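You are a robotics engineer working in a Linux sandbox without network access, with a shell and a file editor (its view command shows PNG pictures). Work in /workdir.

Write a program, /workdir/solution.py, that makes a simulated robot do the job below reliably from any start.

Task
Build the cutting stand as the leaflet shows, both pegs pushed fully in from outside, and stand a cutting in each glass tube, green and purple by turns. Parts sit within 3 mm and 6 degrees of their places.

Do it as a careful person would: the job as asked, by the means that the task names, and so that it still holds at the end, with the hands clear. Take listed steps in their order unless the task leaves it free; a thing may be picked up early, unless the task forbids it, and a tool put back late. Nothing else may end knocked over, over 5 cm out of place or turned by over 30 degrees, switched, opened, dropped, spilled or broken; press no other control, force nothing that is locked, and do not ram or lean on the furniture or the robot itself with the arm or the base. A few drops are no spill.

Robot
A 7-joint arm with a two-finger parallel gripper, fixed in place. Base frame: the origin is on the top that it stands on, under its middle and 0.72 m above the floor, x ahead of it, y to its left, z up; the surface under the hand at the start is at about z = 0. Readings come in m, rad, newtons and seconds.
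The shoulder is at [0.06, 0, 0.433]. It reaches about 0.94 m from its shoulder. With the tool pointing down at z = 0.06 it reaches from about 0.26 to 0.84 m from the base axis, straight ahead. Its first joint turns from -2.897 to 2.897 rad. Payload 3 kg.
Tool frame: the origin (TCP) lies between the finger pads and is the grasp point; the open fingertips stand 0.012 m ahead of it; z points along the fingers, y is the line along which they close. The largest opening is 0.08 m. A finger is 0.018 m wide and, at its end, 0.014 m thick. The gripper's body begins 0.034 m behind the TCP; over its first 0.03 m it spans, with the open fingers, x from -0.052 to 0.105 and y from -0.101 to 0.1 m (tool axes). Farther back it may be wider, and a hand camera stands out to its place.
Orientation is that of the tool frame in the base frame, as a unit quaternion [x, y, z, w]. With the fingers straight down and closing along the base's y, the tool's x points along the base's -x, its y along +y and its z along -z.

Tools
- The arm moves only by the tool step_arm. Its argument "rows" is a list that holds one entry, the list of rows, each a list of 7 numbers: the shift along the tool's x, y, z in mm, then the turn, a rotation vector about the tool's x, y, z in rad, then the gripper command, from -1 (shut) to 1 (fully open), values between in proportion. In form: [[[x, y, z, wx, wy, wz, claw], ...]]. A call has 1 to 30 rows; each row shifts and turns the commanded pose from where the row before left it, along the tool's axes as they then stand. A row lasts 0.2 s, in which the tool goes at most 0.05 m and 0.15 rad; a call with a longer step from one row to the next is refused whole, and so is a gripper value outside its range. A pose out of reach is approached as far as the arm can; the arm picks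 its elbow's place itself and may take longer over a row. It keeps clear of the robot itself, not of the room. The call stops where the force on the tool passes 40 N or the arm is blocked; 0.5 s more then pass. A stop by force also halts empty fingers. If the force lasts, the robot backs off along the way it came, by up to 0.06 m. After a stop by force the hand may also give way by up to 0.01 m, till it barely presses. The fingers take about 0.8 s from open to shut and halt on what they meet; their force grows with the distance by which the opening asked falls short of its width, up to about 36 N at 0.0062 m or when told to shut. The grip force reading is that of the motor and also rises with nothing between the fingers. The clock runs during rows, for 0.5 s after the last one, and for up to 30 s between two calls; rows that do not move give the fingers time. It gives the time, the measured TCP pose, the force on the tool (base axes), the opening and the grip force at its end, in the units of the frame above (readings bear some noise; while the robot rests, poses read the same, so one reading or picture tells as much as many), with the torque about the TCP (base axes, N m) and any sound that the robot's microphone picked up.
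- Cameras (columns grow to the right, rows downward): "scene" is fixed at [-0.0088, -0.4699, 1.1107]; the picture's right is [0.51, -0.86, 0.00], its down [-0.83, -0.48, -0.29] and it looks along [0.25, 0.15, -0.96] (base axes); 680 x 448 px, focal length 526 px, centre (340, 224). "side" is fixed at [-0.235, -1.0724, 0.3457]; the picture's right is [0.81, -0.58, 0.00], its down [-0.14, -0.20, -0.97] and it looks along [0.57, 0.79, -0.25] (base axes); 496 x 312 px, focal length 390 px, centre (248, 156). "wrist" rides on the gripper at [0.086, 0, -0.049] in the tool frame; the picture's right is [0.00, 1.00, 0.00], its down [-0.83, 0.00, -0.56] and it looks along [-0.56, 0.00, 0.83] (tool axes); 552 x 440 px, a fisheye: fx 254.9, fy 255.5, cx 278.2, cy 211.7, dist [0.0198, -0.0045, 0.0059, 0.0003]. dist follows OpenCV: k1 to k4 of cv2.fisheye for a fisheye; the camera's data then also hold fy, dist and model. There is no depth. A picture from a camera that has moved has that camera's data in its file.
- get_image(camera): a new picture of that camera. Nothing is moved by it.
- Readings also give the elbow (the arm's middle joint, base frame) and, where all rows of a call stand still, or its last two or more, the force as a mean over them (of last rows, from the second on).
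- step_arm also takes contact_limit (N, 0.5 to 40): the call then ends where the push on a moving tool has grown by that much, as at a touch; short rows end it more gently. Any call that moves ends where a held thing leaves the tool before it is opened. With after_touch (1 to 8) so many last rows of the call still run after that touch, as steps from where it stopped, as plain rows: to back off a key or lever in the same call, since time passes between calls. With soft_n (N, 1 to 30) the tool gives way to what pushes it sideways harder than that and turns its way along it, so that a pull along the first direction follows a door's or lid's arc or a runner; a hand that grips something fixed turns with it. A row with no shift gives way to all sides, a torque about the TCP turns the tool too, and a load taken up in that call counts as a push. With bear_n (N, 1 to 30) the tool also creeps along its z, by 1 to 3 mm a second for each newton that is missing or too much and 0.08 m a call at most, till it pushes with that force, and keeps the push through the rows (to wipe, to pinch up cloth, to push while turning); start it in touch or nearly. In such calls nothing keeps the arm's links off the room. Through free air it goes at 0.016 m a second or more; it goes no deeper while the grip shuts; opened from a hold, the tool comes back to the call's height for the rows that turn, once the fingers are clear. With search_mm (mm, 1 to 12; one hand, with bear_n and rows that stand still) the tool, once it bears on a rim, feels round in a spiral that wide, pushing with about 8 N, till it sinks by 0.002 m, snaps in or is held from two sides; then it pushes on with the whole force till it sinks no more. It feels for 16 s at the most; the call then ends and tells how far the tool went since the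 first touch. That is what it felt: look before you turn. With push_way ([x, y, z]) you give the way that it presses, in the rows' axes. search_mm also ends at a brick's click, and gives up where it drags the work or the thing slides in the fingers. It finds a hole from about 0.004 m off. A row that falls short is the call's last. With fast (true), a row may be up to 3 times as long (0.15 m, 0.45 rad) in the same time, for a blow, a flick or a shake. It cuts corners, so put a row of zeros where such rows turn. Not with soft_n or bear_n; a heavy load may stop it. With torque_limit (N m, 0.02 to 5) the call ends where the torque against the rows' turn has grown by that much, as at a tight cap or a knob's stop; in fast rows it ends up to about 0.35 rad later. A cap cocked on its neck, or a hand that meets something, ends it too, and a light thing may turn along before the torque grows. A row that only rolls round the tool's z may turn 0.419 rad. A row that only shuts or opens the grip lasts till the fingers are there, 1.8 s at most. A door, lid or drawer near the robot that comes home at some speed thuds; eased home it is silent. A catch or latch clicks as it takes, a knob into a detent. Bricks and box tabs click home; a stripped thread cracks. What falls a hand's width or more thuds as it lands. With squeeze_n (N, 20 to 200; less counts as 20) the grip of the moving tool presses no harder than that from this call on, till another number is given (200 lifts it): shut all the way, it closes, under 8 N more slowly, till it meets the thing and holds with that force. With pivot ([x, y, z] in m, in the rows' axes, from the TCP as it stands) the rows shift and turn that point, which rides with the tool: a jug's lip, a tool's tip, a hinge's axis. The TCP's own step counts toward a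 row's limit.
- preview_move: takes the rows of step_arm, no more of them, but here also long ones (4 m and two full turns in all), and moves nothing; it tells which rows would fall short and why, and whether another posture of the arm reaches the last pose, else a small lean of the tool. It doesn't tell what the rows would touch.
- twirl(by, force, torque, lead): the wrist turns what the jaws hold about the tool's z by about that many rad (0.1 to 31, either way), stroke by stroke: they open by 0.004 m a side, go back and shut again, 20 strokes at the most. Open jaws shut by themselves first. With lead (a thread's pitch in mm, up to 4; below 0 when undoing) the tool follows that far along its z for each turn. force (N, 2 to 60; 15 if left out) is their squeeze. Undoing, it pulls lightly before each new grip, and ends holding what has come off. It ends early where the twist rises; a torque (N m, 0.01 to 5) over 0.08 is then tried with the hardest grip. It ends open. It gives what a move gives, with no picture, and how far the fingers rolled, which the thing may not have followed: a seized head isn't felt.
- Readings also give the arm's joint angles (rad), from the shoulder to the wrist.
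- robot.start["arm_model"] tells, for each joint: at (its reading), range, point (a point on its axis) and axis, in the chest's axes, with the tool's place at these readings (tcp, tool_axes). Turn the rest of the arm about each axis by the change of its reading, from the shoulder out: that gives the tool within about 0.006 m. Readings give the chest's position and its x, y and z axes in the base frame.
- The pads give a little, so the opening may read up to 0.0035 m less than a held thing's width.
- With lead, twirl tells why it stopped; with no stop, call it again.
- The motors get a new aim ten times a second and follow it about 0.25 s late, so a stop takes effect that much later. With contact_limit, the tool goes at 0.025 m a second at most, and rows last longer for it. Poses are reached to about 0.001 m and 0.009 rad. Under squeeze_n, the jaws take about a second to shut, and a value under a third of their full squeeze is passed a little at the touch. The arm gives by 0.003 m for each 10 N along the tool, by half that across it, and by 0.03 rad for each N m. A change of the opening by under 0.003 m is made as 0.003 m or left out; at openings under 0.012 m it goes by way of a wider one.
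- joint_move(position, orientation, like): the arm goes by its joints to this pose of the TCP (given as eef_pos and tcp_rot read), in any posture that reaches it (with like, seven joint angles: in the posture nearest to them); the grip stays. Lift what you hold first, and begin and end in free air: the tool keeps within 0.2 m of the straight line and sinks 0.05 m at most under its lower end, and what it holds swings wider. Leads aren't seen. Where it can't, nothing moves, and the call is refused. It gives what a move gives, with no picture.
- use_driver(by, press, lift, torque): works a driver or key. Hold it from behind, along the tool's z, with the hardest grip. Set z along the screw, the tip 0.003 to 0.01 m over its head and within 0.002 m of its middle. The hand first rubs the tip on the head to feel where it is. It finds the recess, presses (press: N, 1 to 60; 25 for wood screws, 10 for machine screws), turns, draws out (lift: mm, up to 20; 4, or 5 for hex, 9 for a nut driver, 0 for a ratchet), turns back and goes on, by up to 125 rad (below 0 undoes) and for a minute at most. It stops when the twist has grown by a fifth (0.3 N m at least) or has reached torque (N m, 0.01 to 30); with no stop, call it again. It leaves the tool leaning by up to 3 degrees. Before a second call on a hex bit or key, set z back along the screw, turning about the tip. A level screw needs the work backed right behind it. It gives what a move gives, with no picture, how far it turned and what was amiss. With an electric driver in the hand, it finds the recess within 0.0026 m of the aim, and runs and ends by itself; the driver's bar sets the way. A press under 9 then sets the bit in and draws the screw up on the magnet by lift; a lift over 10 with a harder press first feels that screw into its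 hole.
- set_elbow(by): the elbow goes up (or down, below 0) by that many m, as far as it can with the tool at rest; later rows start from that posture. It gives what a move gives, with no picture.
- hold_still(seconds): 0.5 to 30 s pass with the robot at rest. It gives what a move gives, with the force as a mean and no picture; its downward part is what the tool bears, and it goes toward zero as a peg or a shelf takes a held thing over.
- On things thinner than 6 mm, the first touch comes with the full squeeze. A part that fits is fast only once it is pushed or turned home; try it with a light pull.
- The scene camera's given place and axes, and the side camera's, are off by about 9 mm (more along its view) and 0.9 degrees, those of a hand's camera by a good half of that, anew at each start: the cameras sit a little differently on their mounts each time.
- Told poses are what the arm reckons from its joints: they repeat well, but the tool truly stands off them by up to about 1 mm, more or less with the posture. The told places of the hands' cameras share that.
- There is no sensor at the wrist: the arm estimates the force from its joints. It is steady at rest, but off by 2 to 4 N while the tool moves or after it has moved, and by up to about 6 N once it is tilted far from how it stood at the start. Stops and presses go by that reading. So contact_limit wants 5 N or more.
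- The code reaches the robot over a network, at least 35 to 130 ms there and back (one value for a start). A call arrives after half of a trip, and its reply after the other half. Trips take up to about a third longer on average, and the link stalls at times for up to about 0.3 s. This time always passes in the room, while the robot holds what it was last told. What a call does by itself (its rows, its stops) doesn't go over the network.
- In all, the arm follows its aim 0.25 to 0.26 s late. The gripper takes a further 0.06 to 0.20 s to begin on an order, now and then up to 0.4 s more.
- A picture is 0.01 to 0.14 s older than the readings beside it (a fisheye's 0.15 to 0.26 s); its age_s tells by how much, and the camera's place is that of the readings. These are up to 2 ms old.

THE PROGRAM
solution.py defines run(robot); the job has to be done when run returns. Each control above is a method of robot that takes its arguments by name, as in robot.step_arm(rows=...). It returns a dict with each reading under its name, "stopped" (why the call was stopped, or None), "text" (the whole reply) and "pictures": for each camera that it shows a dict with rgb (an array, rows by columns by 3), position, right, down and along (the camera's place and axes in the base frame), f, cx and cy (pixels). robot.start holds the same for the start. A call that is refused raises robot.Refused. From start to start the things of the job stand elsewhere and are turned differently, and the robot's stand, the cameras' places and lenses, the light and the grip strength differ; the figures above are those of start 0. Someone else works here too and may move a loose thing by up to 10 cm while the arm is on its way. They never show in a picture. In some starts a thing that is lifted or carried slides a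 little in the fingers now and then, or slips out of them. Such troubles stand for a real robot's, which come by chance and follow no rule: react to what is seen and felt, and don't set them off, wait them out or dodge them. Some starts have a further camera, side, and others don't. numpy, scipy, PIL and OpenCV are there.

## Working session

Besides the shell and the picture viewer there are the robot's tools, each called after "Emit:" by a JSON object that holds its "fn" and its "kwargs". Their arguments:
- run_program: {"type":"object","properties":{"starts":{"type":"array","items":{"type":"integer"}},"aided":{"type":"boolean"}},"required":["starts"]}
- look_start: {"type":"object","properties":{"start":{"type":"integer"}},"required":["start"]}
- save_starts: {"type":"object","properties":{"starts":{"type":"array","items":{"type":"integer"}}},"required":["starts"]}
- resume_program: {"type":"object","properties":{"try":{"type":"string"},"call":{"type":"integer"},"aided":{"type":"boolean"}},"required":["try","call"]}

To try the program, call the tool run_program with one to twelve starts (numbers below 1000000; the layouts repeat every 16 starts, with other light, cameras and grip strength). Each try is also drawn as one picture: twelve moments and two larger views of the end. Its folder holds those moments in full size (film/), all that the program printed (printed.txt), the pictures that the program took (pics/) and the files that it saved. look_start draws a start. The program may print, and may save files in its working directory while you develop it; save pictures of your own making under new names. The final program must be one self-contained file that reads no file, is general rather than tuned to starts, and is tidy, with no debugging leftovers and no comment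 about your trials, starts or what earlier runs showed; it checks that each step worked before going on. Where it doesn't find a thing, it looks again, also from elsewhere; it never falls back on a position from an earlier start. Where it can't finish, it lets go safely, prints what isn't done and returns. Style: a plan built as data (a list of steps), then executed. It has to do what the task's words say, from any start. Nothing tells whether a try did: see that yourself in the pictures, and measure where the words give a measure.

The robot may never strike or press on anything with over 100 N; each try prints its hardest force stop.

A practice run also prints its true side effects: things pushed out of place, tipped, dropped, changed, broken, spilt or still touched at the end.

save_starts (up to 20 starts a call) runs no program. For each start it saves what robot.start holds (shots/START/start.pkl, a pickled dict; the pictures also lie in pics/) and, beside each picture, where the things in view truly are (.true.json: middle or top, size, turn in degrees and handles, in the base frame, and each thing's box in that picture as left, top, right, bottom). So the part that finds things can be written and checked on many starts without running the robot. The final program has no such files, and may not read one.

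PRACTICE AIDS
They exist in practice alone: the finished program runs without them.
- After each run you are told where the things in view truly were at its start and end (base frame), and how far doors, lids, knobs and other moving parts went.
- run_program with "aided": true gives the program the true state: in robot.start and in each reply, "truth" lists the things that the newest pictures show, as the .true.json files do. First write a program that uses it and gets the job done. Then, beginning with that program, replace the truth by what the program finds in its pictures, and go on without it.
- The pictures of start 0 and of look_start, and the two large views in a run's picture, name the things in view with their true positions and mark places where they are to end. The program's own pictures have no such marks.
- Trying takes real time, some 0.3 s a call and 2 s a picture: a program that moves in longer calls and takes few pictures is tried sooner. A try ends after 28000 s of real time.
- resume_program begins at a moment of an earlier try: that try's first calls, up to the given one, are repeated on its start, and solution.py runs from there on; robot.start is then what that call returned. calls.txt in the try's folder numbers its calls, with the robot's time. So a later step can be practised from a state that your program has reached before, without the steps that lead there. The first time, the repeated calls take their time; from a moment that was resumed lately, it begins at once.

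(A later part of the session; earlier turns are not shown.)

```bash
cd /workdir && cat src/20_vision.py src/25_plants.py
```

```text
# ---------------------------------------------------------------- pictures

CAMERA = pose([0.086, 0, -0.0489]) @ pose(turn=-34.22 * DEG * EY) @ pose(turn=90 * DEG * EZ)


class Mount:
    """How a camera truly sits, as against what is told of it."""

    def __init__(self):
        self.T = np.eye(4)


class View:
    """One picture, with its camera's pose and lens, and the pose and opening of the hand when it was taken."""

    def __init__(self, picture, mount, tool, opening):
        self.rgb = np.asarray(picture["rgb"])[..., :3].astype(np.float32)
        self.told = frame(picture["position"], picture["along"], np.asarray(picture["right"], float))
        self.mount, self.tool = mount, tool
        self.focal = np.array([picture["f"], picture.get("fy", picture["f"])], float)
        self.centre = np.array([picture["cx"], picture["cy"]], float)
        self.dist = picture["dist"] if picture.get("model") == "fisheye" else None
        self.size = np.array(self.rgb.shape[1::-1])
        on_hand = gap(self.told, tool @ CAMERA)[0] < 0.02
        self.hand = Body("hand", hand_shape(opening, camera=not on_hand))
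        if on_hand:
            self.tool = tool.copy()
            self.tool[:3, :3] = self.told[:3, :3] @ CAMERA[:3, :3].T
            self.told = self.tool @ CAMERA

    def imagined(self, tool):
        """The hand camera's view from another pose of the tool, without a picture."""
        view = copy.copy(self)
        view.tool, view.told = tool, tool @ CAMERA
        return view

    @property
    def T(self):
        return self.told @ self.mount.T

    @property
    def eye(self):
        return self.T[:3, 3]

    def _bend(self, angle):
        return np.polyval(list(self.dist[::-1]) + [1], np.minimum(angle, 1.3) ** 2)

    def project(self, points):
        T = self.T
        c = (points - T[:3, 3]) @ T[:3, :3]
        if self.dist is None:
            return self.centre + self.focal * c[..., :2] / np.maximum(c[..., 2:], 1e-6)
        off = np.maximum(np.hypot(c[..., :1], c[..., 1:2]), 1e-9)
        angle = np.arctan2(off, c[..., 2:])
        return self.centre + self.focal * c[..., :2] * (angle * self._bend(angle) / off)

    def rays(self, pixels):
        """Directions in the base frame."""
        p = (np.asarray(pixels, float) - self.centre) / self.focal
        if self.dist is None:
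            return unit(np.concatenate([p, np.ones_like(p[..., :1])], -1)) @ self.T[:3, :3].T
        off = np.maximum(np.linalg.norm(p, axis=-1, keepdims=True), 1e-9)
        angle = off
        for _ in range(6):
            angle = off / self._bend(angle)
        return np.concatenate([p * np.sin(angle) / off, np.cos(angle)], -1) @ self.T[:3, :3].T

    def on_level(self, pixels, height):
        rays = self.rays(pixels)
        return self.eye + rays * ((height - self.eye[2]) / np.minimum(rays[..., 2:], -1e-3))

    def inside(self, pixels, border=4):
        ok = ((pixels > border) & (pixels < self.size - 1 - border)).all(-1)
        if self.dist is not None:
            ok &= np.linalg.norm(pixels - self.centre, axis=-1) < self.size[0] / 2 - 6 - border
        return ok

    def shows(self, points, bodies):
        """Which points are in the picture and not behind the hand or one of these bodies."""
        seen = self.inside(self.project(points))
        for body in [self.hand] + [b for b in bodies if b.shape.opaque]:
            if seen.any():
                back = inv(body.at(self.tool))
                seen[seen] = ~body.shape.hides(carry(back, self.eye), carry(back, points[seen]))
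        return seen

    def edges(self, body, bodies):
        """The pieces of a body's edges that should show among these bodies, in the base frame."""
        T = body.at(self.tool)
        points, outward = body.shape.edges(carry(inv(T), self.eye))
        probes = carry(T, points[:, ::2] + 0.4 * MM * outward[:, None])
        points = carry(T, points)[self.shows(probes.reshape(-1, 3), bodies).reshape(-1, 3).all(1)]
        pixels = self.project(points[:, [0, -1]])
        return points[np.linalg.norm(pixels[:, 1] - pixels[:, 0], axis=-1) > 1.2]


def sample(image, pixels):
    flat = pixels.reshape(-1, 2).astype(np.float32)
    padded = np.resize(flat, (len(flat) // 1024 + 1, 1024, 2))
    values = cv2.remap(image, padded, None, cv2.INTER_LINEAR, borderMode=cv2.BORDER_REPLICATE)
    return values.reshape((-1,) + image.shape[2:])[:len(flat)].reshape(pixels.shape[:-1] + image.shape[2:])


def edge_map(rgb, blur):
    """Edges as doubled-angle vectors of a length up to one, whichever side is the brighter."""
    smooth = cv2.GaussianBlur(rgb, (0, 0), 0.7)
    gx, gy = (cv2.Sobel(smooth, cv2.CV_32F, dx, 1 - dx, scale=1 / 8) for dx in (1, 0))
    xx, yy, xy = (gx * gx).sum(-1), (gy * gy).sum(-1), (gx * gy).sum(-1)
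    faint = 1.5 + 0.035 * cv2.GaussianBlur(smooth.mean(-1), (0, 0), 3)
    power = np.maximum(xx + yy, 0.8 * cv2.dilate(xx + yy, np.ones((3, 3), np.uint8)))
    return cv2.GaussianBlur(np.dstack([xx - yy, 2 * xy]) / (power + faint ** 2)[..., None], (0, 0), blur)


def doubled(tangent):
    """The doubled-angle vector of the normal to this direction."""
    t = unit(tangent)
    return np.stack([t[..., 1] ** 2 - t[..., 0] ** 2, -2 * t[..., 0] * t[..., 1]], -1)


def thinned(items, most):
    return items[np.linspace(0, len(items) - 1, min(most, len(items))).astype(int)]


def sweep(body, changes, views, bodies, blur=1.2):
    """How well a body matches the edges in the views after each of these small changes of its pose."""
    total, count = np.zeros(len(changes)), 0
    for view in views:
        pieces, T = thinned(view.edges(body, bodies), 140), body.at(view.tool)
        ends = view.project(pieces[:, [0, -1]])
        moves = T @ changes @ inv(T)
        pixels = view.project(np.einsum("hij,nj->hni", moves[:, :3, :3], pieces[:, 2]) + moves[:, None, :3, 3])
        match = (sample(edge_map(view.rgb, blur), pixels) * doubled(ends[:, 1] - ends[:, 0])).sum(-1)
        total += (match * view.inside(pixels)).sum(1)
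        count += len(pieces)
    return total / max(count, 1)


def scan(members, rests, centre, reach, yaws, views, cell, count=4):
    """The likeliest poses of a group of bodies, the first of which carries the rest, anywhere near a centre.

    rests are the ways in which it may lie, each tried at these yaws and at every cell within reach.
    """
    root, kept = members[0], members[0].T
    middle = np.array([centre[0], centre[1], 0.0])
    size, pad = int(reach / cell), int(0.27 / cell) if len(members) > 1 else int(1.3 * root.shape.radius() / cell) + 2
    across = np.arange(-size - pad, size + pad + 1) * cell
    ground = middle + np.stack(np.broadcast_arrays(across[None, :], across[:, None], 0.0), -1)

    @functools.lru_cache(None)
    def field(view, level):
        pixels = view.project(ground + level * 2 * cell * EZ)
        return cv2.split(edge_map(sample(view.rgb, pixels), 0.7) * view.inside(pixels, 6)[..., None])

    @functools.lru_cache(None)
    def outline(view, rest, sector):
        root.put(pose(middle, sector * 30 * DEG * EZ) @ rests[rest])
        pieces = np.concatenate([view.edges(member, members) for member in members])
        return carry(inv(root.at()), thinned(pieces, 130)[:, ::2])

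    found = []
    for rest, yaw in itertools.product(range(len(rests)), yaws):
        T, total, used = pose(middle, yaw * EZ) @ rests[rest], np.zeros((2 * size + 1,) * 2, np.float32), 0
        for view in views:
            pieces = carry(T, outline(view, rest, round(yaw / (30 * DEG))))
            levels = np.round(pieces[:, 1, 2] / (2 * cell))
            sight = pieces - view.eye
            flat = view.eye + sight * ((levels[:, None] * 2 * cell - view.eye[2]) / sight[..., 2])[..., None]
            corners = np.round((flat[:, 1, :2] - middle[:2]) / cell).astype(int).clip(-pad, pad) + pad
            for level, (x, y), normal in zip(levels, corners, doubled(flat[:, 2, :2] - flat[:, 0, :2])):
                for plane, share in zip(field(view, int(level)), normal):
                    cv2.scaleAdd(plane[y:y + 2 * size + 1, x:x + 2 * size + 1], share, total, total)
            used += len(pieces)
        for _ in range(count):
            _, best, _, (x, y) = cv2.minMaxLoc(total)
            found.append((best / (used + 10), moved(T, [(x - size) * cell, (y - size) * cell, 0])))
            cv2.circle(total, (x, y), int(0.015 / cell), -1.0, -1)
    root.T, best = kept, []
    for score, T in sorted(found, key=lambda entry: -entry[0]):
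        if len(best) < count and all(gap(T, other)[0] > 0.012 or gap(T, other)[1] > 0.5 for _, other in best):
            best.append((score, T))
    return best


def find_edges(view, points, reach):
    """Looks across each piece of edge; gives its normal, and the offsets and strengths of the best steps."""
    pixels = view.project(points)
    normal = unit(np.gradient(pixels, axis=1))[..., ::-1] * [-1, 1]
    offsets = np.arange(-reach - 1.5, reach + 1.6, 0.5)
    profile = sample(view.rgb, pixels[:, :, None] + offsets[:, None] * normal[:, :, None]).mean(1)
    profile = (profile[:, :-2] + 2 * profile[:, 1:-1] + profile[:, 2:]) / 4
    slope = np.linalg.norm(profile[:, 2:] - profile[:, :-2], axis=-1)
    slope /= 1.5 + 0.035 * profile.mean((1, 2))[:, None]
    left, middle, right = slope[:, :-2], slope[:, 1:-1], slope[:, 2:]
    peak = np.where((middle > left) & (middle >= right), middle, 0)
    where = offsets[3:-3] + 0.25 * (left - right) / np.minimum(left - 2 * middle + right, -1e-6)
    best = np.argsort(-peak, 1)[:, :3]
    peak, where = np.take_along_axis(peak, best, 1), np.take_along_axis(where, best, 1)
    strength = peak ** 2 / (1 + peak ** 2) * np.sqrt(peak / np.maximum(peak[:, :1], 1e-6))
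    return normal[:, 2], np.where(peak > 0, where, 0), strength


def crowded(view, points):
    """Pieces that lie so close beside another that the two blur into one."""
    pixels = view.project(points[:, ::2])
    along, length = unit(pixels[:, 2] - pixels[:, 0]), np.linalg.norm(pixels[:, 2] - pixels[:, 0], axis=-1)
    apart = pixels[None, :, 1] - pixels[:, None, 1]
    across = np.abs(apart[..., 0] * along[:, None, 1] - apart[..., 1] * along[:, None, 0])
    beside = np.abs((apart * along[:, None]).sum(-1)) < 0.7 * length[:, None]
    return (beside & (np.abs(along @ along.T) > 0.9) & (across > 0.6) & (across < 2.8)).any(1)


def spread(shift, turn):
    """Six numbers from shifts in mm and turns in degrees, each one number or three."""
    return np.concatenate([np.broadcast_to(shift, 3) * MM, np.broadcast_to(turn, 3) * DEG])


Match = collections.namedtuple("Match", "share count")


def fit(views, free, bodies, reach=(6, 3, 2)):
    """Moves bodies, with those that ride on them, till their edges lie on the edges in the views.

    free lists (body or mount, expected T, spread), the spread as six numbers in its own axes. Gives for each body
    that was moved the share of its pieces of edge that were found, and how many of them should show.
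    """
    things = [thing for thing, _, _ in free]
    shown = [body for body in bodies if any(link in things for link in body.chain())]
    stiffness = np.concatenate([wide ** -2.0 for _, _, wide in free])
    found = {body: Match(0.0, 0) for body in shown}
    for width in reach:
        rows = []
        for view, (owner, body) in itertools.product(views, enumerate(shown)):
            points = view.edges(body, bodies)
            if not len(points):
                continue
            normal, where, strength = find_edges(view, points, width)
            middle = points[:, 2]
            pull = ((view.project(middle[:, None] + 1e-5 * np.eye(3)) - view.project(middle)[:, None])
                    * normal[:, None]).sum(-1) / 1e-5
            J = np.zeros((len(points), len(things), 6))
            for index, thing in enumerate(things):
                if thing is view.mount or thing in body.chain():
                    T, sign = (view.T, -1) if thing is view.mount else (thing.at(view.tool), 1)
                    own = sign * pull @ T[:3, :3]
                    J[:, index] = np.hstack([own, np.cross(carry(inv(T), middle), own)])
            trust = np.where(crowded(view, points), 0.15, 1.0)
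            rows.append((J.reshape(len(points), -1), where, strength, trust, np.full(len(points), owner)))
        if not rows:
            break
        J, offsets, strengths, trust, owners = (np.concatenate(column) for column in zip(*rows))
        astray = np.concatenate([twist(inv(expected) @ thing.T) for thing, expected, _ in free])
        change = np.zeros(len(stiffness))
        for scale in np.geomspace(max(width / 2, 0.6), max(width / 6, 0.5), 6):
            vote = strengths / (1 + ((offsets - (J @ change)[:, None]) / scale) ** 2) ** 2
            weight = trust * vote.max(1) / max(scale, 0.7) ** 2
            aim = np.take_along_axis(offsets, vote.argmax(1)[:, None], 1)[:, 0]
            change = np.linalg.solve((J.T * weight) @ J + np.diag(stiffness), J.T @ (weight * aim) - stiffness * astray)
        for thing, (shift, turn) in zip(things, change.reshape(-1, 2, 3)):
            thing.T = thing.T @ pose(shift, turn)
        hit = (strengths * (np.abs(offsets - (J @ change)[:, None]) < 1.0)).max(1)
        for owner, body in enumerate(shown):
            mine = trust * (owners == owner)
            found[body] = Match(float(mine @ hit / max(mine.sum(), 1)), int(mine.sum()))
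    return found


# ---------------------------------------------------------------- cuttings in pictures

LEAVES = np.array([(0, 8, 134), (0, 14, 137), (0, 20, 139), (0, 26, 139), (0, 30, 139), (5, 14, 137), (-5, 14, 137),
                   (3, 22, 139), (-3, 22, 139), (6, -2, 146), (11, -3.5, 149), (0, 6, 153), (0, 0, 142), (0, 0, 150)]) * MM
LEAVES = np.concatenate([LEAVES, LEAVES * [-1, -1, 1]])
SPINE = np.outer(np.arange(1.5, 128, 4), EZ) * MM
BARE = np.array([(0, 0, -7), (0, 0, -4), (0, 0, -1.5), (0, 0, 166)]) * MM     # just past its two ends
HALO = Shape().solid([-6, -6, -4], [6, 6, 130]).solid([-15, -37, 125], [15, 37, 147]).solid([-19, -16, 140], [19, 16, 163])
PRINTED_PLANTS = Shape().solid([25, -1, 22], [178, 1, 70])
MIDDLE = pose(STEM_LENGTH / 2 * MM * EZ)
OTHER = {"green": "purple", "purple": "green"}


def broad(image, size):
    """The image without its bright features narrower than this."""
    return cv2.morphologyEx(image, cv2.MORPH_OPEN, cv2.getStructuringElement(cv2.MORPH_ELLIPSE, (size | 1, size | 1)))


@functools.lru_cache(32)
def tint(view, colour):
    """How green or how purple each pixel is, from 0 to 1."""
    red, green, blue = cv2.split(cv2.GaussianBlur(view.rgb, (0, 0), 0.6) + 8)
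    sign, most = (1, 0.12) if colour == "green" else (-1, 0.05)
    lead = sign * (3 * green - 1.5 * (red + blue)) / (red + green + blue)
    return np.clip((lead - broad(cv2.medianBlur(lead, 5), 15).clip(-0.06, most) - 0.07) / 0.2, 0, 1)


def tinted(view, colour, points, bodies):
    """Which points show in this colour, and which show at all: plants of the other colour hide them too."""
    pixels = view.project(points)
    hit = sample(cv2.dilate(tint(view, colour), np.ones((3, 3), np.uint8)), pixels) > 0.4
    shown = view.shows(points, bodies) & (hit | (sample(tint(view, OTHER[colour]), pixels) < 0.3))
    return hit & shown, shown


def likeness(cutting, changes, views):
    """How much the views show of a cutting after each of these changes of its pose, summed over its points."""
    total = np.zeros(len(changes))
    for view in views:
        poses, image = cutting.at(view.tool) @ changes, tint(view, cutting.colour)
        spine, leaves, bare = (points @ poses[:, :3, :3].transpose(0, 2, 1) + poses[:, None, :3, 3]
                               for points in (SPINE, LEAVES, BARE))
        side = STEM_RADIUS * MM * unit(np.cross(poses[:, None, :3, 2], spine - view.eye))
        marks = [(leaves, 0.8), (bare, -0.7)] + [(spine + k * side, weight) for k, weight in
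                                                 ((-2.1, -0.25), (-0.45, 0.5), (0.45, 0.5), (2.1, -0.25))]
        for points, weight in marks:
            pixels = view.project(points)
            total += weight * (sample(image, pixels) * view.inside(pixels, 0)).sum(1)
    return total


def fit_cutting(cutting, views, bodies, wide, about=MIDDLE):
    """Moves a cutting to where the views show it; wide tells how far off it may be, in the axes of about."""
    draw = np.random.default_rng(0)
    mean, scatter = np.zeros(6), np.diag(wide)
    for _ in range(14):
        tries = mean + draw.normal(size=(140, 6)) @ scatter.T
        changes = about @ pose(tries[:, :3], tries[:, 3:]) @ inv(about)
        best = tries[np.argsort(0.15 * ((tries / wide) ** 2).sum(1) - likeness(cutting, changes, views))[:20]]
        scatter = np.linalg.cholesky(0.7 * (best - mean).T @ (best - mean) / len(best) + 0.3 * scatter @ scatter.T)
        mean = best.mean(0)
    cutting.T = cutting.T @ about @ pose(mean[:3], mean[3:]) @ inv(about)
    points = np.concatenate([SPINE, LEAVES[::2]])
    hits, shown = np.sum([tinted(v, cutting.colour, carry(cutting.at(v.tool), points), bodies) for v in views], (0, 2))
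    return Match(hits / max(shown, 1), int(shown))


def stem_points(colour, views, bodies, centre, reach):
    """Points within reach of a centre where the views agree on a thin thing of this colour, and which views do."""
    points, stems = [], []
    page = inv(next(body for body in bodies if body.name == "leaflet").T)
    for view in views:
        distance, image = np.linalg.norm(centre - view.eye), tint(view, colour)
        thin = image - broad(image, int(3 + 3 * STEM_RADIUS * MM * view.focal[0] / max(distance - 0.08, 0.06)))
        pixels = np.argwhere(thin > 0.2)[:, ::-1]
        printed = PRINTED_PLANTS.hides(carry(page, view.eye), carry(page, view.eye + 2 * view.rays(pixels)))
        thin[tuple(pixels[printed].T[::-1])] = 0
        stems.append(cv2.dilate(thin, np.ones((2, 2), np.uint8)))
        pixels = np.argwhere(thin > 0.45)[:, ::-1]
        pixels = thinned(pixels[view.inside(pixels)], 2500)
        along = np.arange(max(distance - reach, 0.05), distance + reach, 0.003)
        cloud = (view.eye + view.rays(pixels)[:, None] * along[:, None]).reshape(-1, 3)
        points.append(cloud[(np.abs(cloud[:, 2] - 0.09) < 0.092) & (np.linalg.norm(cloud - centre, axis=1) < reach)])
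    points = np.unique(np.round(np.concatenate(points) / 0.002), axis=0) * 0.002
    hits = np.array([sample(thin, view.project(points)) > 0.35 for view, thin in zip(views, stems)])
    points, hits = points[hits.sum(0) >= 2], hits[:, hits.sum(0) >= 2]
    coloured, shown = np.stack([tinted(view, colour, points, bodies) for view in views], 1)
    likely = ((hits & shown).sum(0) >= 2) & (coloured.sum(0) >= 0.74 * shown.sum(0))
    return points[likely], (hits & shown)[:, likely].T


def stem_through(points, votes):
    """A pose whose z axis runs along the best straight row among the points, with its origin in the row's middle."""
    a, b = points[np.random.default_rng(len(points)).choice(len(points), (2, 6000), p=votes ** 3 / sum(votes ** 3))]
    apart = np.abs(np.linalg.norm(b - a, axis=1) - 0.085) < 0.055
    points, votes = thinned(points, 3000), thinned(votes, 3000)
    most, best = 24, None
    for start, end in zip(a[apart][:700], b[apart]):
        offsets = points - (start + end) / 2
        along = offsets @ unit(end - start)
        near = ((offsets ** 2).sum(1) - along ** 2 < 0.0025 ** 2) & (np.abs(along) < 0.1)
        filled = np.zeros(41)
        np.maximum.at(filled, np.round(along[near] / 0.005).astype(int) + 20, votes[near])
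        if filled.sum() > most:
            most, best = filled.sum(), points[near]
    if best is None:
        return None
    axes = np.linalg.svd(best - best.mean(0), full_matrices=False)[2]
    return frame(best.mean(0) + axes[0] * np.percentile((best - best.mean(0)) @ axes[0], [0, 100]).mean(), axes[0], axes[1])


def find_cuttings(colour, views, bodies, centre, reach, likely=()):
    """The cuttings of a colour that the views show near a centre; likely are poses to try first."""
    (points, hits), found, likely = stem_points(colour, views, bodies, centre, reach), [], list(likely)
    rolls = pose(turn=np.outer(np.arange(0, 180, 20) * DEG, EZ))
    slides = np.concatenate([pose(turn=flip * np.pi * EX) @ pose(shift * MM * EZ) @ inv(MIDDLE) @ rolls
                             for flip in (0, 1) for shift in range(-52, 53, 4)])
    for _ in range(len(likely) + 8):
        if likely:
            line, ways = likely.pop(0), [rolls]
        else:
            line = stem_through(points, hits.sum(1)) if len(points) > 10 else None
            ways = [slides, np.concatenate([pose(shift * MM * EZ) @ rolls for shift in range(-16, 17, 2)])]
            if line is None:
                break
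        cutting = Body(f"{colour} cutting", cutting_shape(), line, kind="cutting", colour=colour)
        for changes in ways:
            cutting.T = cutting.T @ changes[likeness(cutting, changes, views).argmax()]
            match = fit_cutting(cutting, views, bodies, spread([1.2, 1.2, 2], [1.5, 1.5, 10]))
        own = np.linalg.norm(carry(inv(cutting.T), points)[:, :2], axis=1) < 0.003
        if match.share > 0.78 and match.count > 20 * len(views) and own.sum() > 20:
            found.append(cutting)
            back = inv(cutting.T)
            for index, view in enumerate(views):
                hits[:, index] &= ~HALO.hides(carry(back, view.eye), carry(back, 3 * points - 2 * view.eye))
        left = (hits.sum(1) >= 2) & (np.linalg.norm(carry(inv(line), points)[:, :2], axis=1) > 0.004)
        points, hits = points[left], hits[left]
    return found
```

```bash
cd /workdir && cat src/30_reach.py src/40_arm.py src/50_plan.py
```

```text
# ---------------------------------------------------------------- the arm's geometry

SHOULDER = np.array([0.06, 0.0, 0.433])
UPPER_ARM, FOREARM = np.array([0.0825, 0, 0.316]), np.array([-0.0825, 0, 0.384])
WRIST_OFFSET, HAND_LENGTH = 0.088, 0.207
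Q_LOW = np.array([-2.862, -1.727, -2.862, 0.105, -2.862, -0.575, -3.647])
Q_HIGH = np.array([2.862, 1.727, 2.862, 3.036, 2.862, 3.124, 2.076])
# Balls that cover the links: link, place in its axes, radius (mm).
BALLS = np.array([
    [0, 0, 0, -170, 62], [0, 0, -25, -100, 66], [0, 0, -62, -30, 66], [0, 0, -66, 0, 64],
    [1, 0, 66, 0, 64], [1, 0, 62, 30, 66], [1, 0, 25, 100, 66], [1, 0, 0, 160, 62],
    [2, -82, 0, -100, 62], [2, -50, 25, -55, 64], [2, 0, 56, 0, 58],
    [3, 0, -56, 0, 58], [3, -50, -25, 55, 64], [3, -82, 0, 100, 62],
    [4, 0, 0, -235, 60], [4, 0, 42, -185, 54], [4, 0, 76, -135, 40], [4, 0, 84, -85, 40], [4, 0, 76, -40, 46],
    [4, 0, 70, 0, 54],
    [5, 0, 5, 0, 56], [5, -44, 0, -5, 58], [5, -88, 0, -10, 54], [5, -88, 0, 40, 50]])
BALL_LINK, BALL_AT, BALL_RADIUS = BALLS[:, 0], BALLS[:, 1:4] * MM, BALLS[:, 4] * MM


def about(axis, angle):
    """Rotation matrices about one of the three axes."""
    R = np.zeros(np.shape(angle) + (3, 3))
    i, j = (axis + 1) % 3, (axis + 2) % 3
    R[..., axis, axis] = 1
    R[..., i, i] = R[..., j, j] = np.cos(angle)
    R[..., j, i], R[..., i, j] = np.sin(angle), -np.sin(angle)
    return R


def wrap(angle, middle=0.0):
    return (angle - middle + np.pi) % (2 * np.pi) - np.pi + middle


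def forward(q):
    """The tool's pose and the middles of the balls, for a stack of postures."""
    turns = [about(2, q[..., 0])]
    for joint in range(1, 7):
        turns.append(turns[-1] @ about(1 if joint % 2 else 2, q[..., joint]))
    elbow = SHOULDER + turns[2] @ UPPER_ARM
    wrist = elbow + turns[3] @ FOREARM
    tool = pose(wrist - WRIST_OFFSET * turns[5][..., 0] + HAND_LENGTH * turns[6][..., 2])
    tool[..., :3, :3] = turns[6]
    origins = [SHOULDER, SHOULDER, elbow, elbow, wrist, wrist]
    return tool, np.stack([origins[link] + turns[link] @ at for link, at in zip(BALL_LINK, BALL_AT)], -2)


def postures(T, last=np.linspace(Q_LOW[6] + 0.02, Q_HIGH[6] - 0.02, 100)):
    """The postures that reach a pose of the tool, at these angles of the last joint."""
    R6 = T[:3, :3] @ about(2, -last)
    span = T[:3, 3] - HAND_LENGTH * T[:3, 2] + WRIST_OFFSET * R6[..., 0] - SHOULDER
    a, b = np.linalg.norm(UPPER_ARM), np.linalg.norm(FOREARM)
    straight = np.arctan2(UPPER_ARM[0], UPPER_ARM[2]) - np.arctan2(FOREARM[0], FOREARM[2])
    found = []
    with np.errstate(invalid="ignore"):
        q4 = straight + np.arccos(((span ** 2).sum(-1) - a * a - b * b) / (2 * a * b))
        span4 = UPPER_ARM @ about(1, q4) + FOREARM
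        span6 = np.einsum("nji,nj->ni", R6, span)
        swing = np.arccos(span4[:, 2] / np.hypot(span6[:, 0], span6[:, 2]))
        for side in (1, -1):
            q6 = wrap(np.arctan2(-span6[:, 0], span6[:, 2]) + side * swing, 1.27)
            span5 = np.einsum("nij,nj->ni", about(1, q6), span6)
            q5 = wrap(np.arctan2(span4[:, 1], span4[:, 0]) - np.arctan2(span5[:, 1], span5[:, 0]))
            R3 = R6 @ about(1, -q6) @ about(2, -q5) @ about(1, -q4)
            for lean in (1, -1):
                q1 = np.arctan2(lean * R3[:, 1, 2], lean * R3[:, 0, 2])
                q3 = np.arctan2(lean * R3[:, 2, 1], -lean * R3[:, 2, 0])
                found.append(np.stack([q1, lean * np.arccos(R3[:, 2, 2].clip(-1, 1)), q3, q4, q5, q6, last], -1))
        q = np.concatenate(found)
        return q[((q > Q_LOW) & (q < Q_HIGH)).all(-1)]


def strain(q):
    """How awkward postures are: near a joint's limit, stretched out, or twisted away from elbow-up."""
    spare = np.minimum(q - Q_LOW, Q_HIGH - q)
    spare[..., 3] = np.minimum(3 * (Q_HIGH[3] - q[..., 3]), q[..., 3] - 0.6)
    return (8 * (np.maximum(0.4 - spare, 0) ** 2).sum(-1) + 0.25 * q[..., 2] ** 2 + 0.12 * q[..., 4] ** 2
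            + 0.4 * np.maximum(np.abs(q[..., 0]) - 2.0, 0))


def follow(q, poses):
    """The posture q and those that follow it along these poses; None where the arm can't go on smoothly."""
    path = [q]
    for T in poses:
        options = postures(T, q[6] + np.linspace(-0.5, 0.5, 41))
        jump = np.linalg.norm(options - q, axis=-1)
        if not len(options) or jump.min() > 0.9:
            return None
        q = options[np.argmin(jump + 0.3 * strain(options))]
        path.append(q)


def within_reach(poses):
    """A quick test that passes every pose that the arm can reach, and some more."""
    span = poses[..., :3, 3] - HAND_LENGTH * poses[..., :3, 2] - SHOULDER
    along = (span * poses[..., :3, 2]).sum(-1)
    across = np.sqrt(np.maximum((span ** 2).sum(-1) - along ** 2, 0))
    return (np.hypot(along, across - WRIST_OFFSET) < 0.718) & (np.hypot(along, across + WRIST_OFFSET) > 0.22)


def line_up(corners, shift=0.012, turn=0.1):
    """Poses close together along the straight ways from each of these poses to the next."""
    poses = [corners[0][None]]
    for A, B in zip(corners, corners[1:]):
        distance, angle = gap(A, B)
        count = int(np.ceil(max(distance / shift, angle / turn, 1e-6)))
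        poses.append(blend(A, B, np.arange(1, count + 1) / count))
    return np.concatenate(poses)


# ---------------------------------------------------------------- free room

FAR = 0.03      # gaps are measured up to this
ARM_MARGIN, SWING_MARGIN = 0.012, 0.025
LEAST_GAP = {"mounting": 3.0, "leaflet": 4.0, "counter": 8.0, "cutting": -9.0}     # mm; leaves may be brushed


def placed(poses, shape):
    """Middles, axes and half sizes of a shape's blocks at each of these poses."""
    blocks = np.array(shape.blocks)
    middle = np.einsum("kij,mj->kmi", poses[:, :3, :3], blocks[:, :3]) + poses[:, None, :3, 3]
    return (middle.reshape(-1, 3), np.repeat(poses[:, :3, :3], len(blocks), 0), np.tile(blocks[:, 3:], (len(poses), 1)))


def block_gaps(a, b):
    """At least how far blocks are apart, pair by pair, by their separating axes."""
    (middle_a, axes_a, half_a), (middle_b, axes_b, half_b) = a, b
    R = axes_a.transpose(0, 2, 1) @ axes_b
    t = np.einsum("nki,nk->ni", axes_a, middle_b - middle_a)
    size, i, j = np.abs(R), [1, 2, 0], [2, 0, 1]
    faces_a = np.abs(t) - half_a - np.einsum("nij,nj->ni", size, half_b)
    faces_b = np.abs(np.einsum("nij,ni->nj", R, t)) - half_b - np.einsum("nij,ni->nj", size, half_a)
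    crossed = (np.abs(t[:, j, None] * R[:, i] - t[:, i, None] * R[:, j])
               - half_a[:, i, None] * size[:, j] - half_a[:, j, None] * size[:, i]
               - half_b[:, None, i] * size[:, :, j] - half_b[:, None, j] * size[:, :, i])
    sine = np.sqrt(np.maximum(1 - R ** 2, 1e-9))
    crossed = np.where(sine > 0.05, crossed / sine, -1).reshape(-1, 9)
    return np.hstack([faces_a, faces_b, crossed]).max(1)


def ball_gaps(middles, radii, blocks):
    """Gaps between balls (..., balls, 3) and blocks, as (..., balls, blocks)."""
    centre, axes, half = blocks
    off = np.abs(np.einsum("...nk,nki->...ni", middles[..., None, :] - centre, axes)) - half
    return np.linalg.norm(np.maximum(off, 0), axis=-1) - radii[:, None]


class Room:
    """The blocks of these bodies, to be kept clear of."""

    def __init__(self, bodies):
        parts = [placed(body.at()[None], body.shape) for body in bodies]
        self.blocks = tuple(np.concatenate(column) for column in zip(*parts))
        self.extent = np.einsum("nij,nj->ni", np.abs(self.blocks[1]), self.blocks[2])
        self.least = np.array([LEAST_GAP.get(body.kind, 0.7) * MM for body in bodies for _ in body.shape.blocks])

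    def gaps(self, poses, shape, far=FAR):
        """For a shape at each of these poses, the gap to each block of the room, up to far."""
        middle, axes, half = placed(poses, shape)
        extent = np.einsum("nij,nj->ni", np.abs(axes), half) + far
        near = np.ones((len(middle), len(self.extent)), bool)
        for axis in range(3):
            near &= np.abs(middle[:, axis, None] - self.blocks[0][:, axis]) < extent[:, axis, None] + self.extent[:, axis]
        mine, theirs = np.nonzero(near)
        gaps = np.full(near.shape, far)
        gaps[mine, theirs] = block_gaps((middle[mine], axes[mine], half[mine]), [c[theirs] for c in self.blocks])
        return gaps.reshape(len(poses), -1, len(self.extent)).min(1).clip(None, far)

    def tightness(self, poses, shape, exempt=None):
        """A cost for each pose that grows as the shape comes near to blocks, and is infinite where it's too near.

        exempt gives for each block a gap that is accepted as it is.
        """
        chunks = np.array_split(poses, len(poses) // 800 + 1)
        gaps = np.concatenate([self.gaps(chunk, shape, 0.016) for chunk in chunks if len(chunk)] or [self.least[None][:0]])
        if exempt is not None:
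            gaps[gaps >= exempt] = FAR
        cost = np.where(self.least < 0, 0.25 * (1 - gaps / 0.004).clip(0) ** 2, (1 - (gaps - self.least) / 0.007).clip(0) ** 2)
        return np.where((gaps < self.least).any(1), np.inf, cost.sum(1))

    def gap(self, poses, shape):
        return self.gaps(poses, shape).min(1)

    def arm_gap(self, q, loads):
        """For a stack of postures, the least gap round the arm's links: to the room, to each other and to the loads.

        loads lists the shapes that go with the tool, each with its pose in the tool's axes.
        """
        tool, balls = forward(q)
        column, inner, outer, wrist = BALL_LINK <= 1, BALL_LINK <= 2, BALL_LINK >= 2, BALL_LINK >= 4
        apart = np.linalg.norm(balls[:, column, None] - balls[:, None, wrist], axis=-1)
        least = (apart - BALL_RADIUS[column, None] - BALL_RADIUS[wrist]).min((1, 2)) + 0.01
        tall = self.blocks[0][:, 2] + self.extent[:, 2] > balls[:, outer, 2].min() - BALL_RADIUS.max() - FAR
        gaps = ball_gaps(balls[:, outer], BALL_RADIUS[outer], [c[tall] for c in self.blocks])
        least = np.minimum(least, gaps.min((1, 2), initial=FAR))
        for shape, T in loads:
            back = inv(tool @ T)
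            local = np.einsum("kij,knj->kni", back[:, :3, :3], balls[:, inner]) + back[:, None, :3, 3]
            least = np.minimum(least, ball_gaps(local, BALL_RADIUS[inner], placed(np.eye(4)[None], shape)).min((1, 2)))
        return least

    def load_gap(self, tools, loads):
        return np.min([self.gap(tools @ T, shape) for shape, T in loads], 0)

    def posture_path(self, corners, loads, near=None):
        """The easiest postures along these poses of the tool that keep clear, with their cost; or (inf, None)."""
        options = postures(corners[0])
        cost = strain(options) + (0 if near is None else 0.12 * np.abs(options - near).sum(-1))
        options, cost = options[np.argsort(cost)], np.sort(cost)
        poses = line_up(corners, 0.05, 0.3)[1:]
        for _ in range(6):
            if not len(options):
                break
            if self.arm_gap(options[:1], loads)[0] > ARM_MARGIN:
                path = follow(options[0], poses)
                if path is not None and self.arm_gap(path, loads).min() > ARM_MARGIN:
                    return cost[0] - strain(path[0]) + strain(path).max(), path
            other = np.abs(options - options[0]).max(-1) > 0.5
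            options, cost = options[other], cost[other]
        return np.inf, None

    def swing_clear(self, a, b, loads):
        """Whether the arm can go straight by its joints from one posture to another."""
        q = np.linspace(a, b, int(np.abs(b - a).max() / 0.035) + 3)
        tools = forward(q)[0]
        places = tools[:, :3, 3]
        share = np.clip((places - places[0]) @ unit(places[-1] - places[0]), 0, np.linalg.norm(places[-1] - places[0]))
        stray = np.linalg.norm(places - places[0] - share[:, None] * unit(places[-1] - places[0]), axis=-1)
        if stray.max() > 0.17 or places[:, 2].min() < places[[0, -1], 2].min() - 0.035:
            return False
        gaps = np.minimum(self.load_gap(tools, loads), self.arm_gap(q, loads))
        gone = np.abs(q - a).max(-1)
        leeway = np.minimum(gaps[0] + 0.05 * gone, gaps[-1] + 0.05 * gone[::-1]) - 0.002
        return bool((gaps >= np.minimum(SWING_MARGIN, leeway)).all())

    def routes(self, start, goal, loads):
        """Lists of postures by which the arm can get from one posture to another, the shortest first."""
        stops = []
        for q in (start, goal):
            tool = forward(q)[0]
            for height in (0.06, 0.15, 0.26):
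                outward = unit((tool[:3, 3] - SHOULDER) * [1, 1, 0])
                spread_out = np.clip(0.45 - outward @ (tool[:3, 3] - SHOULDER), -height / 2, height / 2)
                path = follow(q, line_up([tool, moved(tool, height * EZ + spread_out * outward)], 0.05)[1:])
                stops += [] if path is None else [path[-1]]
            toward = np.arctan2(*(tool[:3, 3] - SHOULDER)[1::-1]).clip(-2.6, 2.6)
            stops.append(np.array([toward, -0.2, 0, 2.15, 0, 1.19, q[6]]))
        stops += [(a + b) / 2 for a, b in ((stops[0], stops[-2]), (stops[len(stops) // 2 - 1], stops[-1]))]
        nodes = [start, goal] + stops
        length = np.abs(np.array(nodes)[:, None] - nodes).max(-1) + 0.5
        orders = [(0,) + via + (1,) for count in range(5) for via in itertools.permutations(range(2, len(nodes)), count)]
        clear = functools.lru_cache(None)(lambda i, j: self.swing_clear(nodes[i], nodes[j], loads))
        for order in sorted(orders, key=lambda o: sum(length[i, j] for i, j in zip(o, o[1:]))):
            if all(clear(i, j) for i, j in zip(order, order[1:])):
                yield [nodes[i] for i in order[1:]]


# ---------------------------------------------------------------- driving the arm

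WIDEST = 0.08
ROW_TIME = 0.2


class Arm:
    """The robot's controls, in terms of poses in the base frame."""

    def __init__(self, robot):
        self.robot = robot
        self.hand = Body("hand", None)
        self.mounts = collections.defaultdict(Mount)
        self._note(robot.start)
        self.opening = min(self.width, WIDEST)
        self.first = {name: self._view(name, picture) for name, picture in robot.start["pictures"].items()}
        self.at_rest = True

    @property
    def T(self):
        return self.hand.T

    def _note(self, reply):
        self.hand.T = pose(reply["eef_pos"])
        self.hand.T[:3, :3] = Rotation.from_quat(reply["tcp_rot"]).as_matrix()
        self.q, self.force = np.array(reply["joint angles"], float), np.array(reply["force"], float)
        self.width, self.stopped = reply["width"], reply.get("stopped")
        self.hand.shape = hand_shape(round(self.width, 3))
        self.at_rest = False

    def _view(self, camera, picture):
        return View(picture, self.mounts[camera], self.T, round(self.width, 3))

    def _send(self, steps, **options):
        claw = float(np.clip(2 * self.opening / WIDEST - 1, -1, 1))
        rows = [[float(v) for v in step * [1e3, 1e3, 1e3, 1, 1, 1]] + [claw] for step in steps]
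        self._note(self.robot.step_arm(rows=[rows], **options))

    def glide(self, corners, speed=0.06, touch=None, rest=False, **options):
        """Goes straight from pose to pose; touch (N) ends it at a contact. Tells whether it got there."""
        poses = line_up([self.T] + list(corners), speed * ROW_TIME, 0.06)
        steps = [twist(step) for step in inv(poses[:-1]) @ poses[1:]] + [np.zeros(6)] * (2 if rest else 0)
        if touch:
            options["contact_limit"] = touch
        for part in np.array_split(np.array(steps), -(-len(steps) // 30)):
            self._send(part, **options)
            if self.stopped:
                return False
        self.at_rest = rest
        distance, angle = gap(self.T, corners[-1])
        return distance < 0.004 and angle < 0.04

    def jaws(self, opening, squeeze=None):
        self.opening = min(opening, WIDEST)
        self._send(np.zeros((3, 6)), **({"squeeze_n": squeeze} if squeeze else {}))
        self.at_rest = True

    def swing(self, q):
        """Goes by its joints to this posture. Tells whether the robot took the order."""
        T = forward(q)[0]
        try:
            self._note(self.robot.joint_move(position=T[:3, 3].tolist(), like=q.tolist(),
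                                             orientation=Rotation.from_matrix(T[:3, :3]).as_quat().tolist()))
        except self.robot.Refused:
            return False
        return True

    def look(self, camera="wrist"):
        if not self.at_rest:
            self._send(np.zeros((1, 6)))
            self.at_rest = True
        view = self._view(camera, self.robot.get_image(camera=camera)["pictures"][camera])
        self.hand.T = view.tool
        return view


# ---------------------------------------------------------------- ways to take a part and to put it

Grip = collections.namedtuple("Grip", "T width cost")           # the tool's pose in the part's axes
Take = collections.namedtuple("Take", "part grip approach lift q cost")
Put = collections.namedtuple("Put", "goal way retreat q cost")
Seat = collections.namedtuple("Seat", "goals way")              # goals(grip) gives the part's poses and their costs
SPARE = {"end": 16, "rail": 12, "peg": 12, "tube": 14, "cutting": 14}      # mm by which the jaws open past the width


def grips_at(point, closing, tilt, width, cost, depth=0.0):
    """The two grips, one each way round, that point down the part's z and then lean about the closing direction."""
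    T = frame(np.array(point) * MM, -EZ, np.cross(closing, -EZ)) @ pose(turn=tilt * DEG * EY) @ pose(-depth * MM * EZ)
    return [Grip(T, width * MM, cost), Grip(T @ turned(np.pi), width * MM, cost)]


def fingertip(tilt):
    """How far the fingers' lowest corner lies under the TCP, in mm, when the tool leans by so many degrees."""
    return 12 * np.cos(tilt * DEG) + 9.5 * abs(np.sin(tilt * DEG))


@functools.lru_cache(None)
def grips(kind):
    """All the grips that are worth trying on a kind of part."""
    found = []
    if kind == "end":
        for tilt in steps(90, 15):
            found += grips_at((0, 0, 86), EX, tilt, 11.8, 0) + grips_at((0, 0, 86), EY, tilt, 28, 0.8)
            found += grips_at((0, 0, 86), EY, tilt, 28, 1.2, depth=7)
    elif kind == "rail":
        for x, tilt, above in itertools.product(steps(96, 8), steps(50, 10), (-8.5, -3.5)):
            for grip in grips_at((x, 0, above + fingertip(tilt)), EY, tilt, 56, (x / 55) ** 2 + 1.5 * (above > -5)):
                slots = carry(inv(grip.T @ CAMERA), np.outer([-END_AT, END_AT], EX) * MM)
                in_sight = (np.arctan2(slots[:, 1], slots[:, 2]) / DEG + 12).clip(-99, 99)
                found.append(grip._replace(cost=grip.cost + 1.2 * (np.abs(in_sight).min() > 27)))
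    elif kind == "peg":
        for tilt, back in itertools.product(steps(60, 15), (0, 3)):
            x = -2 - back - fingertip(90 - abs(tilt)) * (tilt <= 0) - 12 * (tilt > 0)
            found += grips_at((x, 0, fingertip(tilt) - 5.2), EY, tilt, 14, 0.1 * back)
        for tilt in steps(75, 15):
            found += grips_at((4, 0, fingertip(tilt) - 5.2), EX, tilt, 39.5, 1)
    elif kind == "tube":
        for yaw, tilt in itertools.product(range(0, 180, 15), steps(90, 15)):
            found += grips_at((0, 0, TUBE_LENGTH - 13), heading(yaw * DEG), tilt, 2 * TUBE_RADIUS, 0)
    else:
        for yaw, tilt, height, depth in itertools.product(range(0, 360, 15), (45, 60, 75, 90, 105), (116, 107, 96, 82), (4, 8)):
            found += grips_at((0, 0, height), heading(yaw * DEG), tilt, 2 * STEM_RADIUS, (116 - height) / 40 + 0.1 * (depth - 4), depth)
    return found


def open_hand(kind, grip):
    return hand_shape(round(min(grip.width + SPARE[kind] * MM, WIDEST), 3))


def shifted(T, shifts):
    return [moved(T, shift) for shift in shifts]


class Planner:
    """Finds how a part can be taken from where it is and put at a seat, with the bench as it stands."""

    def __init__(self, bench, part):
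        self.bench, self.part = bench, part
        self.room = bench.room([part])
        self.outside = bench.room([part] + bench.group(bench.base))

    def hand_tightness(self, room, tools, options):
        """For tool poses, each with its grip, how tight it is for the open hand, and how far from upright."""
        cost = np.where(within_reach(tools), 0.6 * np.arccos(-tools[:, 2, 2].clip(-1, 1)) ** 2, np.inf)
        widths = np.array([grip.width for grip in options])
        for index in np.unique(widths, return_index=True)[1]:
            some = (widths == widths[index]) & np.isfinite(cost)
            cost[some] += room.tightness(tools[some], open_hand(self.part.kind, options[index]))
        return cost

    def lifts(self):
        """Ways, as shifts, by which the part itself gets free: straight up, or a little up, aside and up."""
        T, shape = self.part.at(), self.part.shape
        resting = self.room.gaps(T[None], shape)[0] - 1.5 * MM
        free = next((h for h in (0.012, 0.026, 0.048, 0.06) if self.room.gap(moved(T, h * EZ)[None], shape)[0] > 0.003), 0.06)
        ways = [[free * EZ, (free + 0.05) * EZ]]
        ways += [[free * EZ, free * EZ + far * heading(angle * DEG), (free + 0.09) * EZ + far * heading(angle * DEG)]
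                 for far in (0.03, 0.06, 0.11) for angle in np.arange(0, 360, 45) + yaw_of(T) / DEG]
        found = []
        for way in ways:
            first = self.room.tightness(line_up(shifted(T, [0 * EZ, way[0]]), 0.004), shape, resting).max()
            rest = self.room.tightness(line_up(shifted(T, way + [way[-1] + 0.03 * EZ]), 0.008)[1:], shape).max()
            found.append((first + rest + (len(way) > 2) * (1 + 5 * np.linalg.norm(way[1][:2])), way))
        return sorted((entry for entry in found if np.isfinite(entry[0])), key=lambda entry: entry[0])

    def take(self, grip, lifts):
        """How to come at the part with a grip and to lift it; None where that can't be done."""
        tool, hand = self.part.at() @ grip.T, open_hand(self.part.kind, grip)
        own = Room([self.part])
        for extra, lift in lifts:
            tight = self.room.tightness(line_up(shifted(tool, [0 * EZ] + lift), 0.008), hand_shape(grip.width))
            if not np.isfinite(tight.max()):
                continue
            for approach in ([-0.06 * tool[:3, 2]], [0.06 * EZ], [-0.025 * tool[:3, 2], 0.06 * EZ - 0.025 * tool[:3, 2]], lift):
                poses = line_up(shifted(tool, [0 * EZ] + approach), 0.006)
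                cost = extra + tight[2:].max() + self.room.tightness(poses, hand)[2:].max()
                if np.isfinite(cost) and own.gap(poses, hand).min() > -MM and self.room.gap(poses[-1:], hand)[0] > 0.008:
                    effort, q = self.room.posture_path(shifted(tool, approach[::-1] + [0 * EZ] + lift), [(hand, np.eye(4))])
                    return None if q is None else Take(self.part, grip, approach[::-1], lift, q[0], cost + effort)
        return None

    def put(self, grip, goal, way):
        """How to bring the part to a goal along a way of shifts, and to leave it there; None where that can't be done."""
        tool, hand = goal @ grip.T, open_hand(self.part.kind, grip)
        loads = [(hand_shape(grip.width), np.eye(4)), (self.part.shape, inv(grip.T))]
        poses = line_up(shifted(tool, way + [0 * EZ]), 0.008)
        cost = self.room.tightness(poses, loads[0][0]).max()
        cost += self.outside.tightness(poses @ loads[1][1], self.part.shape, self.outside.gaps(goal[None], self.part.shape)[0].clip(0) - 2 * MM).max()
        own = Room([Body("placed", self.part.shape, goal)])
        for retreat in ([-0.06 * tool[:3, 2]], [0.06 * EZ], [-0.03 * tool[:3, 2], 0.06 * EZ - 0.03 * tool[:3, 2]]):
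            poses = line_up(shifted(tool, [0 * EZ] + retreat), 0.006)
            total = cost + self.room.tightness(poses, hand)[2:].max()
            if np.isfinite(total) and own.gap(poses, hand).min() > -MM and self.room.gap(poses[-1:], hand)[0] > 0.005:
                effort, q = self.room.posture_path(shifted(tool, way + [0 * EZ] + retreat), loads)
                return None if q is None else Put(goal, way, retreat, q[0], total + effort)
        return None

    def goals(self, options, seat):
        """Every pair of a grip and a goal at which the hand has room, as (cost, index of the grip, goal)."""
        entries = [(cost, index, goal) for index, grip in enumerate(options) for goal, cost in zip(*seat.goals(grip))]
        costs, indices, goals = (np.array(column) for column in zip(*entries))
        tools = goals @ np.array([grip.T for grip in options])[indices]
        costs = costs + self.hand_tightness(self.room, tools, [options[index] for index in indices])
        return [entry for entry in zip(costs, indices, goals) if np.isfinite(entry[0])]

    def best_put(self, grip, seat):
        best = None
        for cost, _, goal in sorted(self.goals([grip], seat), key=lambda entry: entry[0]):
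            if best and cost > best.cost:
                break
            put = self.put(grip, goal, seat.way)
            if put and (not best or cost + put.cost < best.cost):
                best = put._replace(cost=cost + put.cost)
        return best

    def best_take(self, seat):
        """The best way to take the part such that it can then be put at the seat; None if there is none."""
        options, lifts = grips(self.part.kind), self.lifts()
        tools = self.part.at() @ np.array([grip.T for grip in options])
        costs = np.array([grip.cost for grip in options]) + self.hand_tightness(self.room, tools, options)
        order = [index for index in np.argsort(costs) if np.isfinite(costs[index])]
        order = [index for index in order if own_fit(self.part.kind)[index]]
        takes, puts, best, tried = {}, {}, None, 0
        for batch in np.array_split(order, len(order) // 120 + 1) if order and lifts else ():
            if best:
                break
            pairs = [(costs[batch[k]] + cost, batch[k], goal) for cost, k, goal in self.goals([options[i] for i in batch], seat)]
            for cost, index, goal in sorted(pairs, key=lambda entry: entry[0]):
                if best and (cost > best.cost - 0.5 or tried > 60):
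                    break
                key = np.round(goal @ options[index].T, 3).tobytes()
                if takes.get(index, True) is None or puts.get(key, True) is None:
                    continue
                tried += bool(best)
                if index not in takes:
                    takes[index] = self.take(options[index], lifts)
                if takes[index] and key not in puts:
                    puts[key] = self.put(options[index], goal, seat.way)
                if takes[index] and puts[key] and (not best or cost + takes[index].cost + puts[key].cost < best.cost):
                    best = takes[index]._replace(cost=cost + takes[index].cost + puts[key].cost)
        return best


@functools.lru_cache(None)
def own_fit(kind):
    """For each grip on a kind of part, whether the open hand has room on the part itself."""
    shape = {"end": end_shape, "peg": peg_shape, "tube": tube_shape, "cutting": cutting_shape}.get(kind, lambda: rail_shape(30))()
    own = Room([Body("own", shape)])
    return [own.gap(grip.T[None], open_hand(kind, grip))[0] > 0 for grip in grips(kind)]
```

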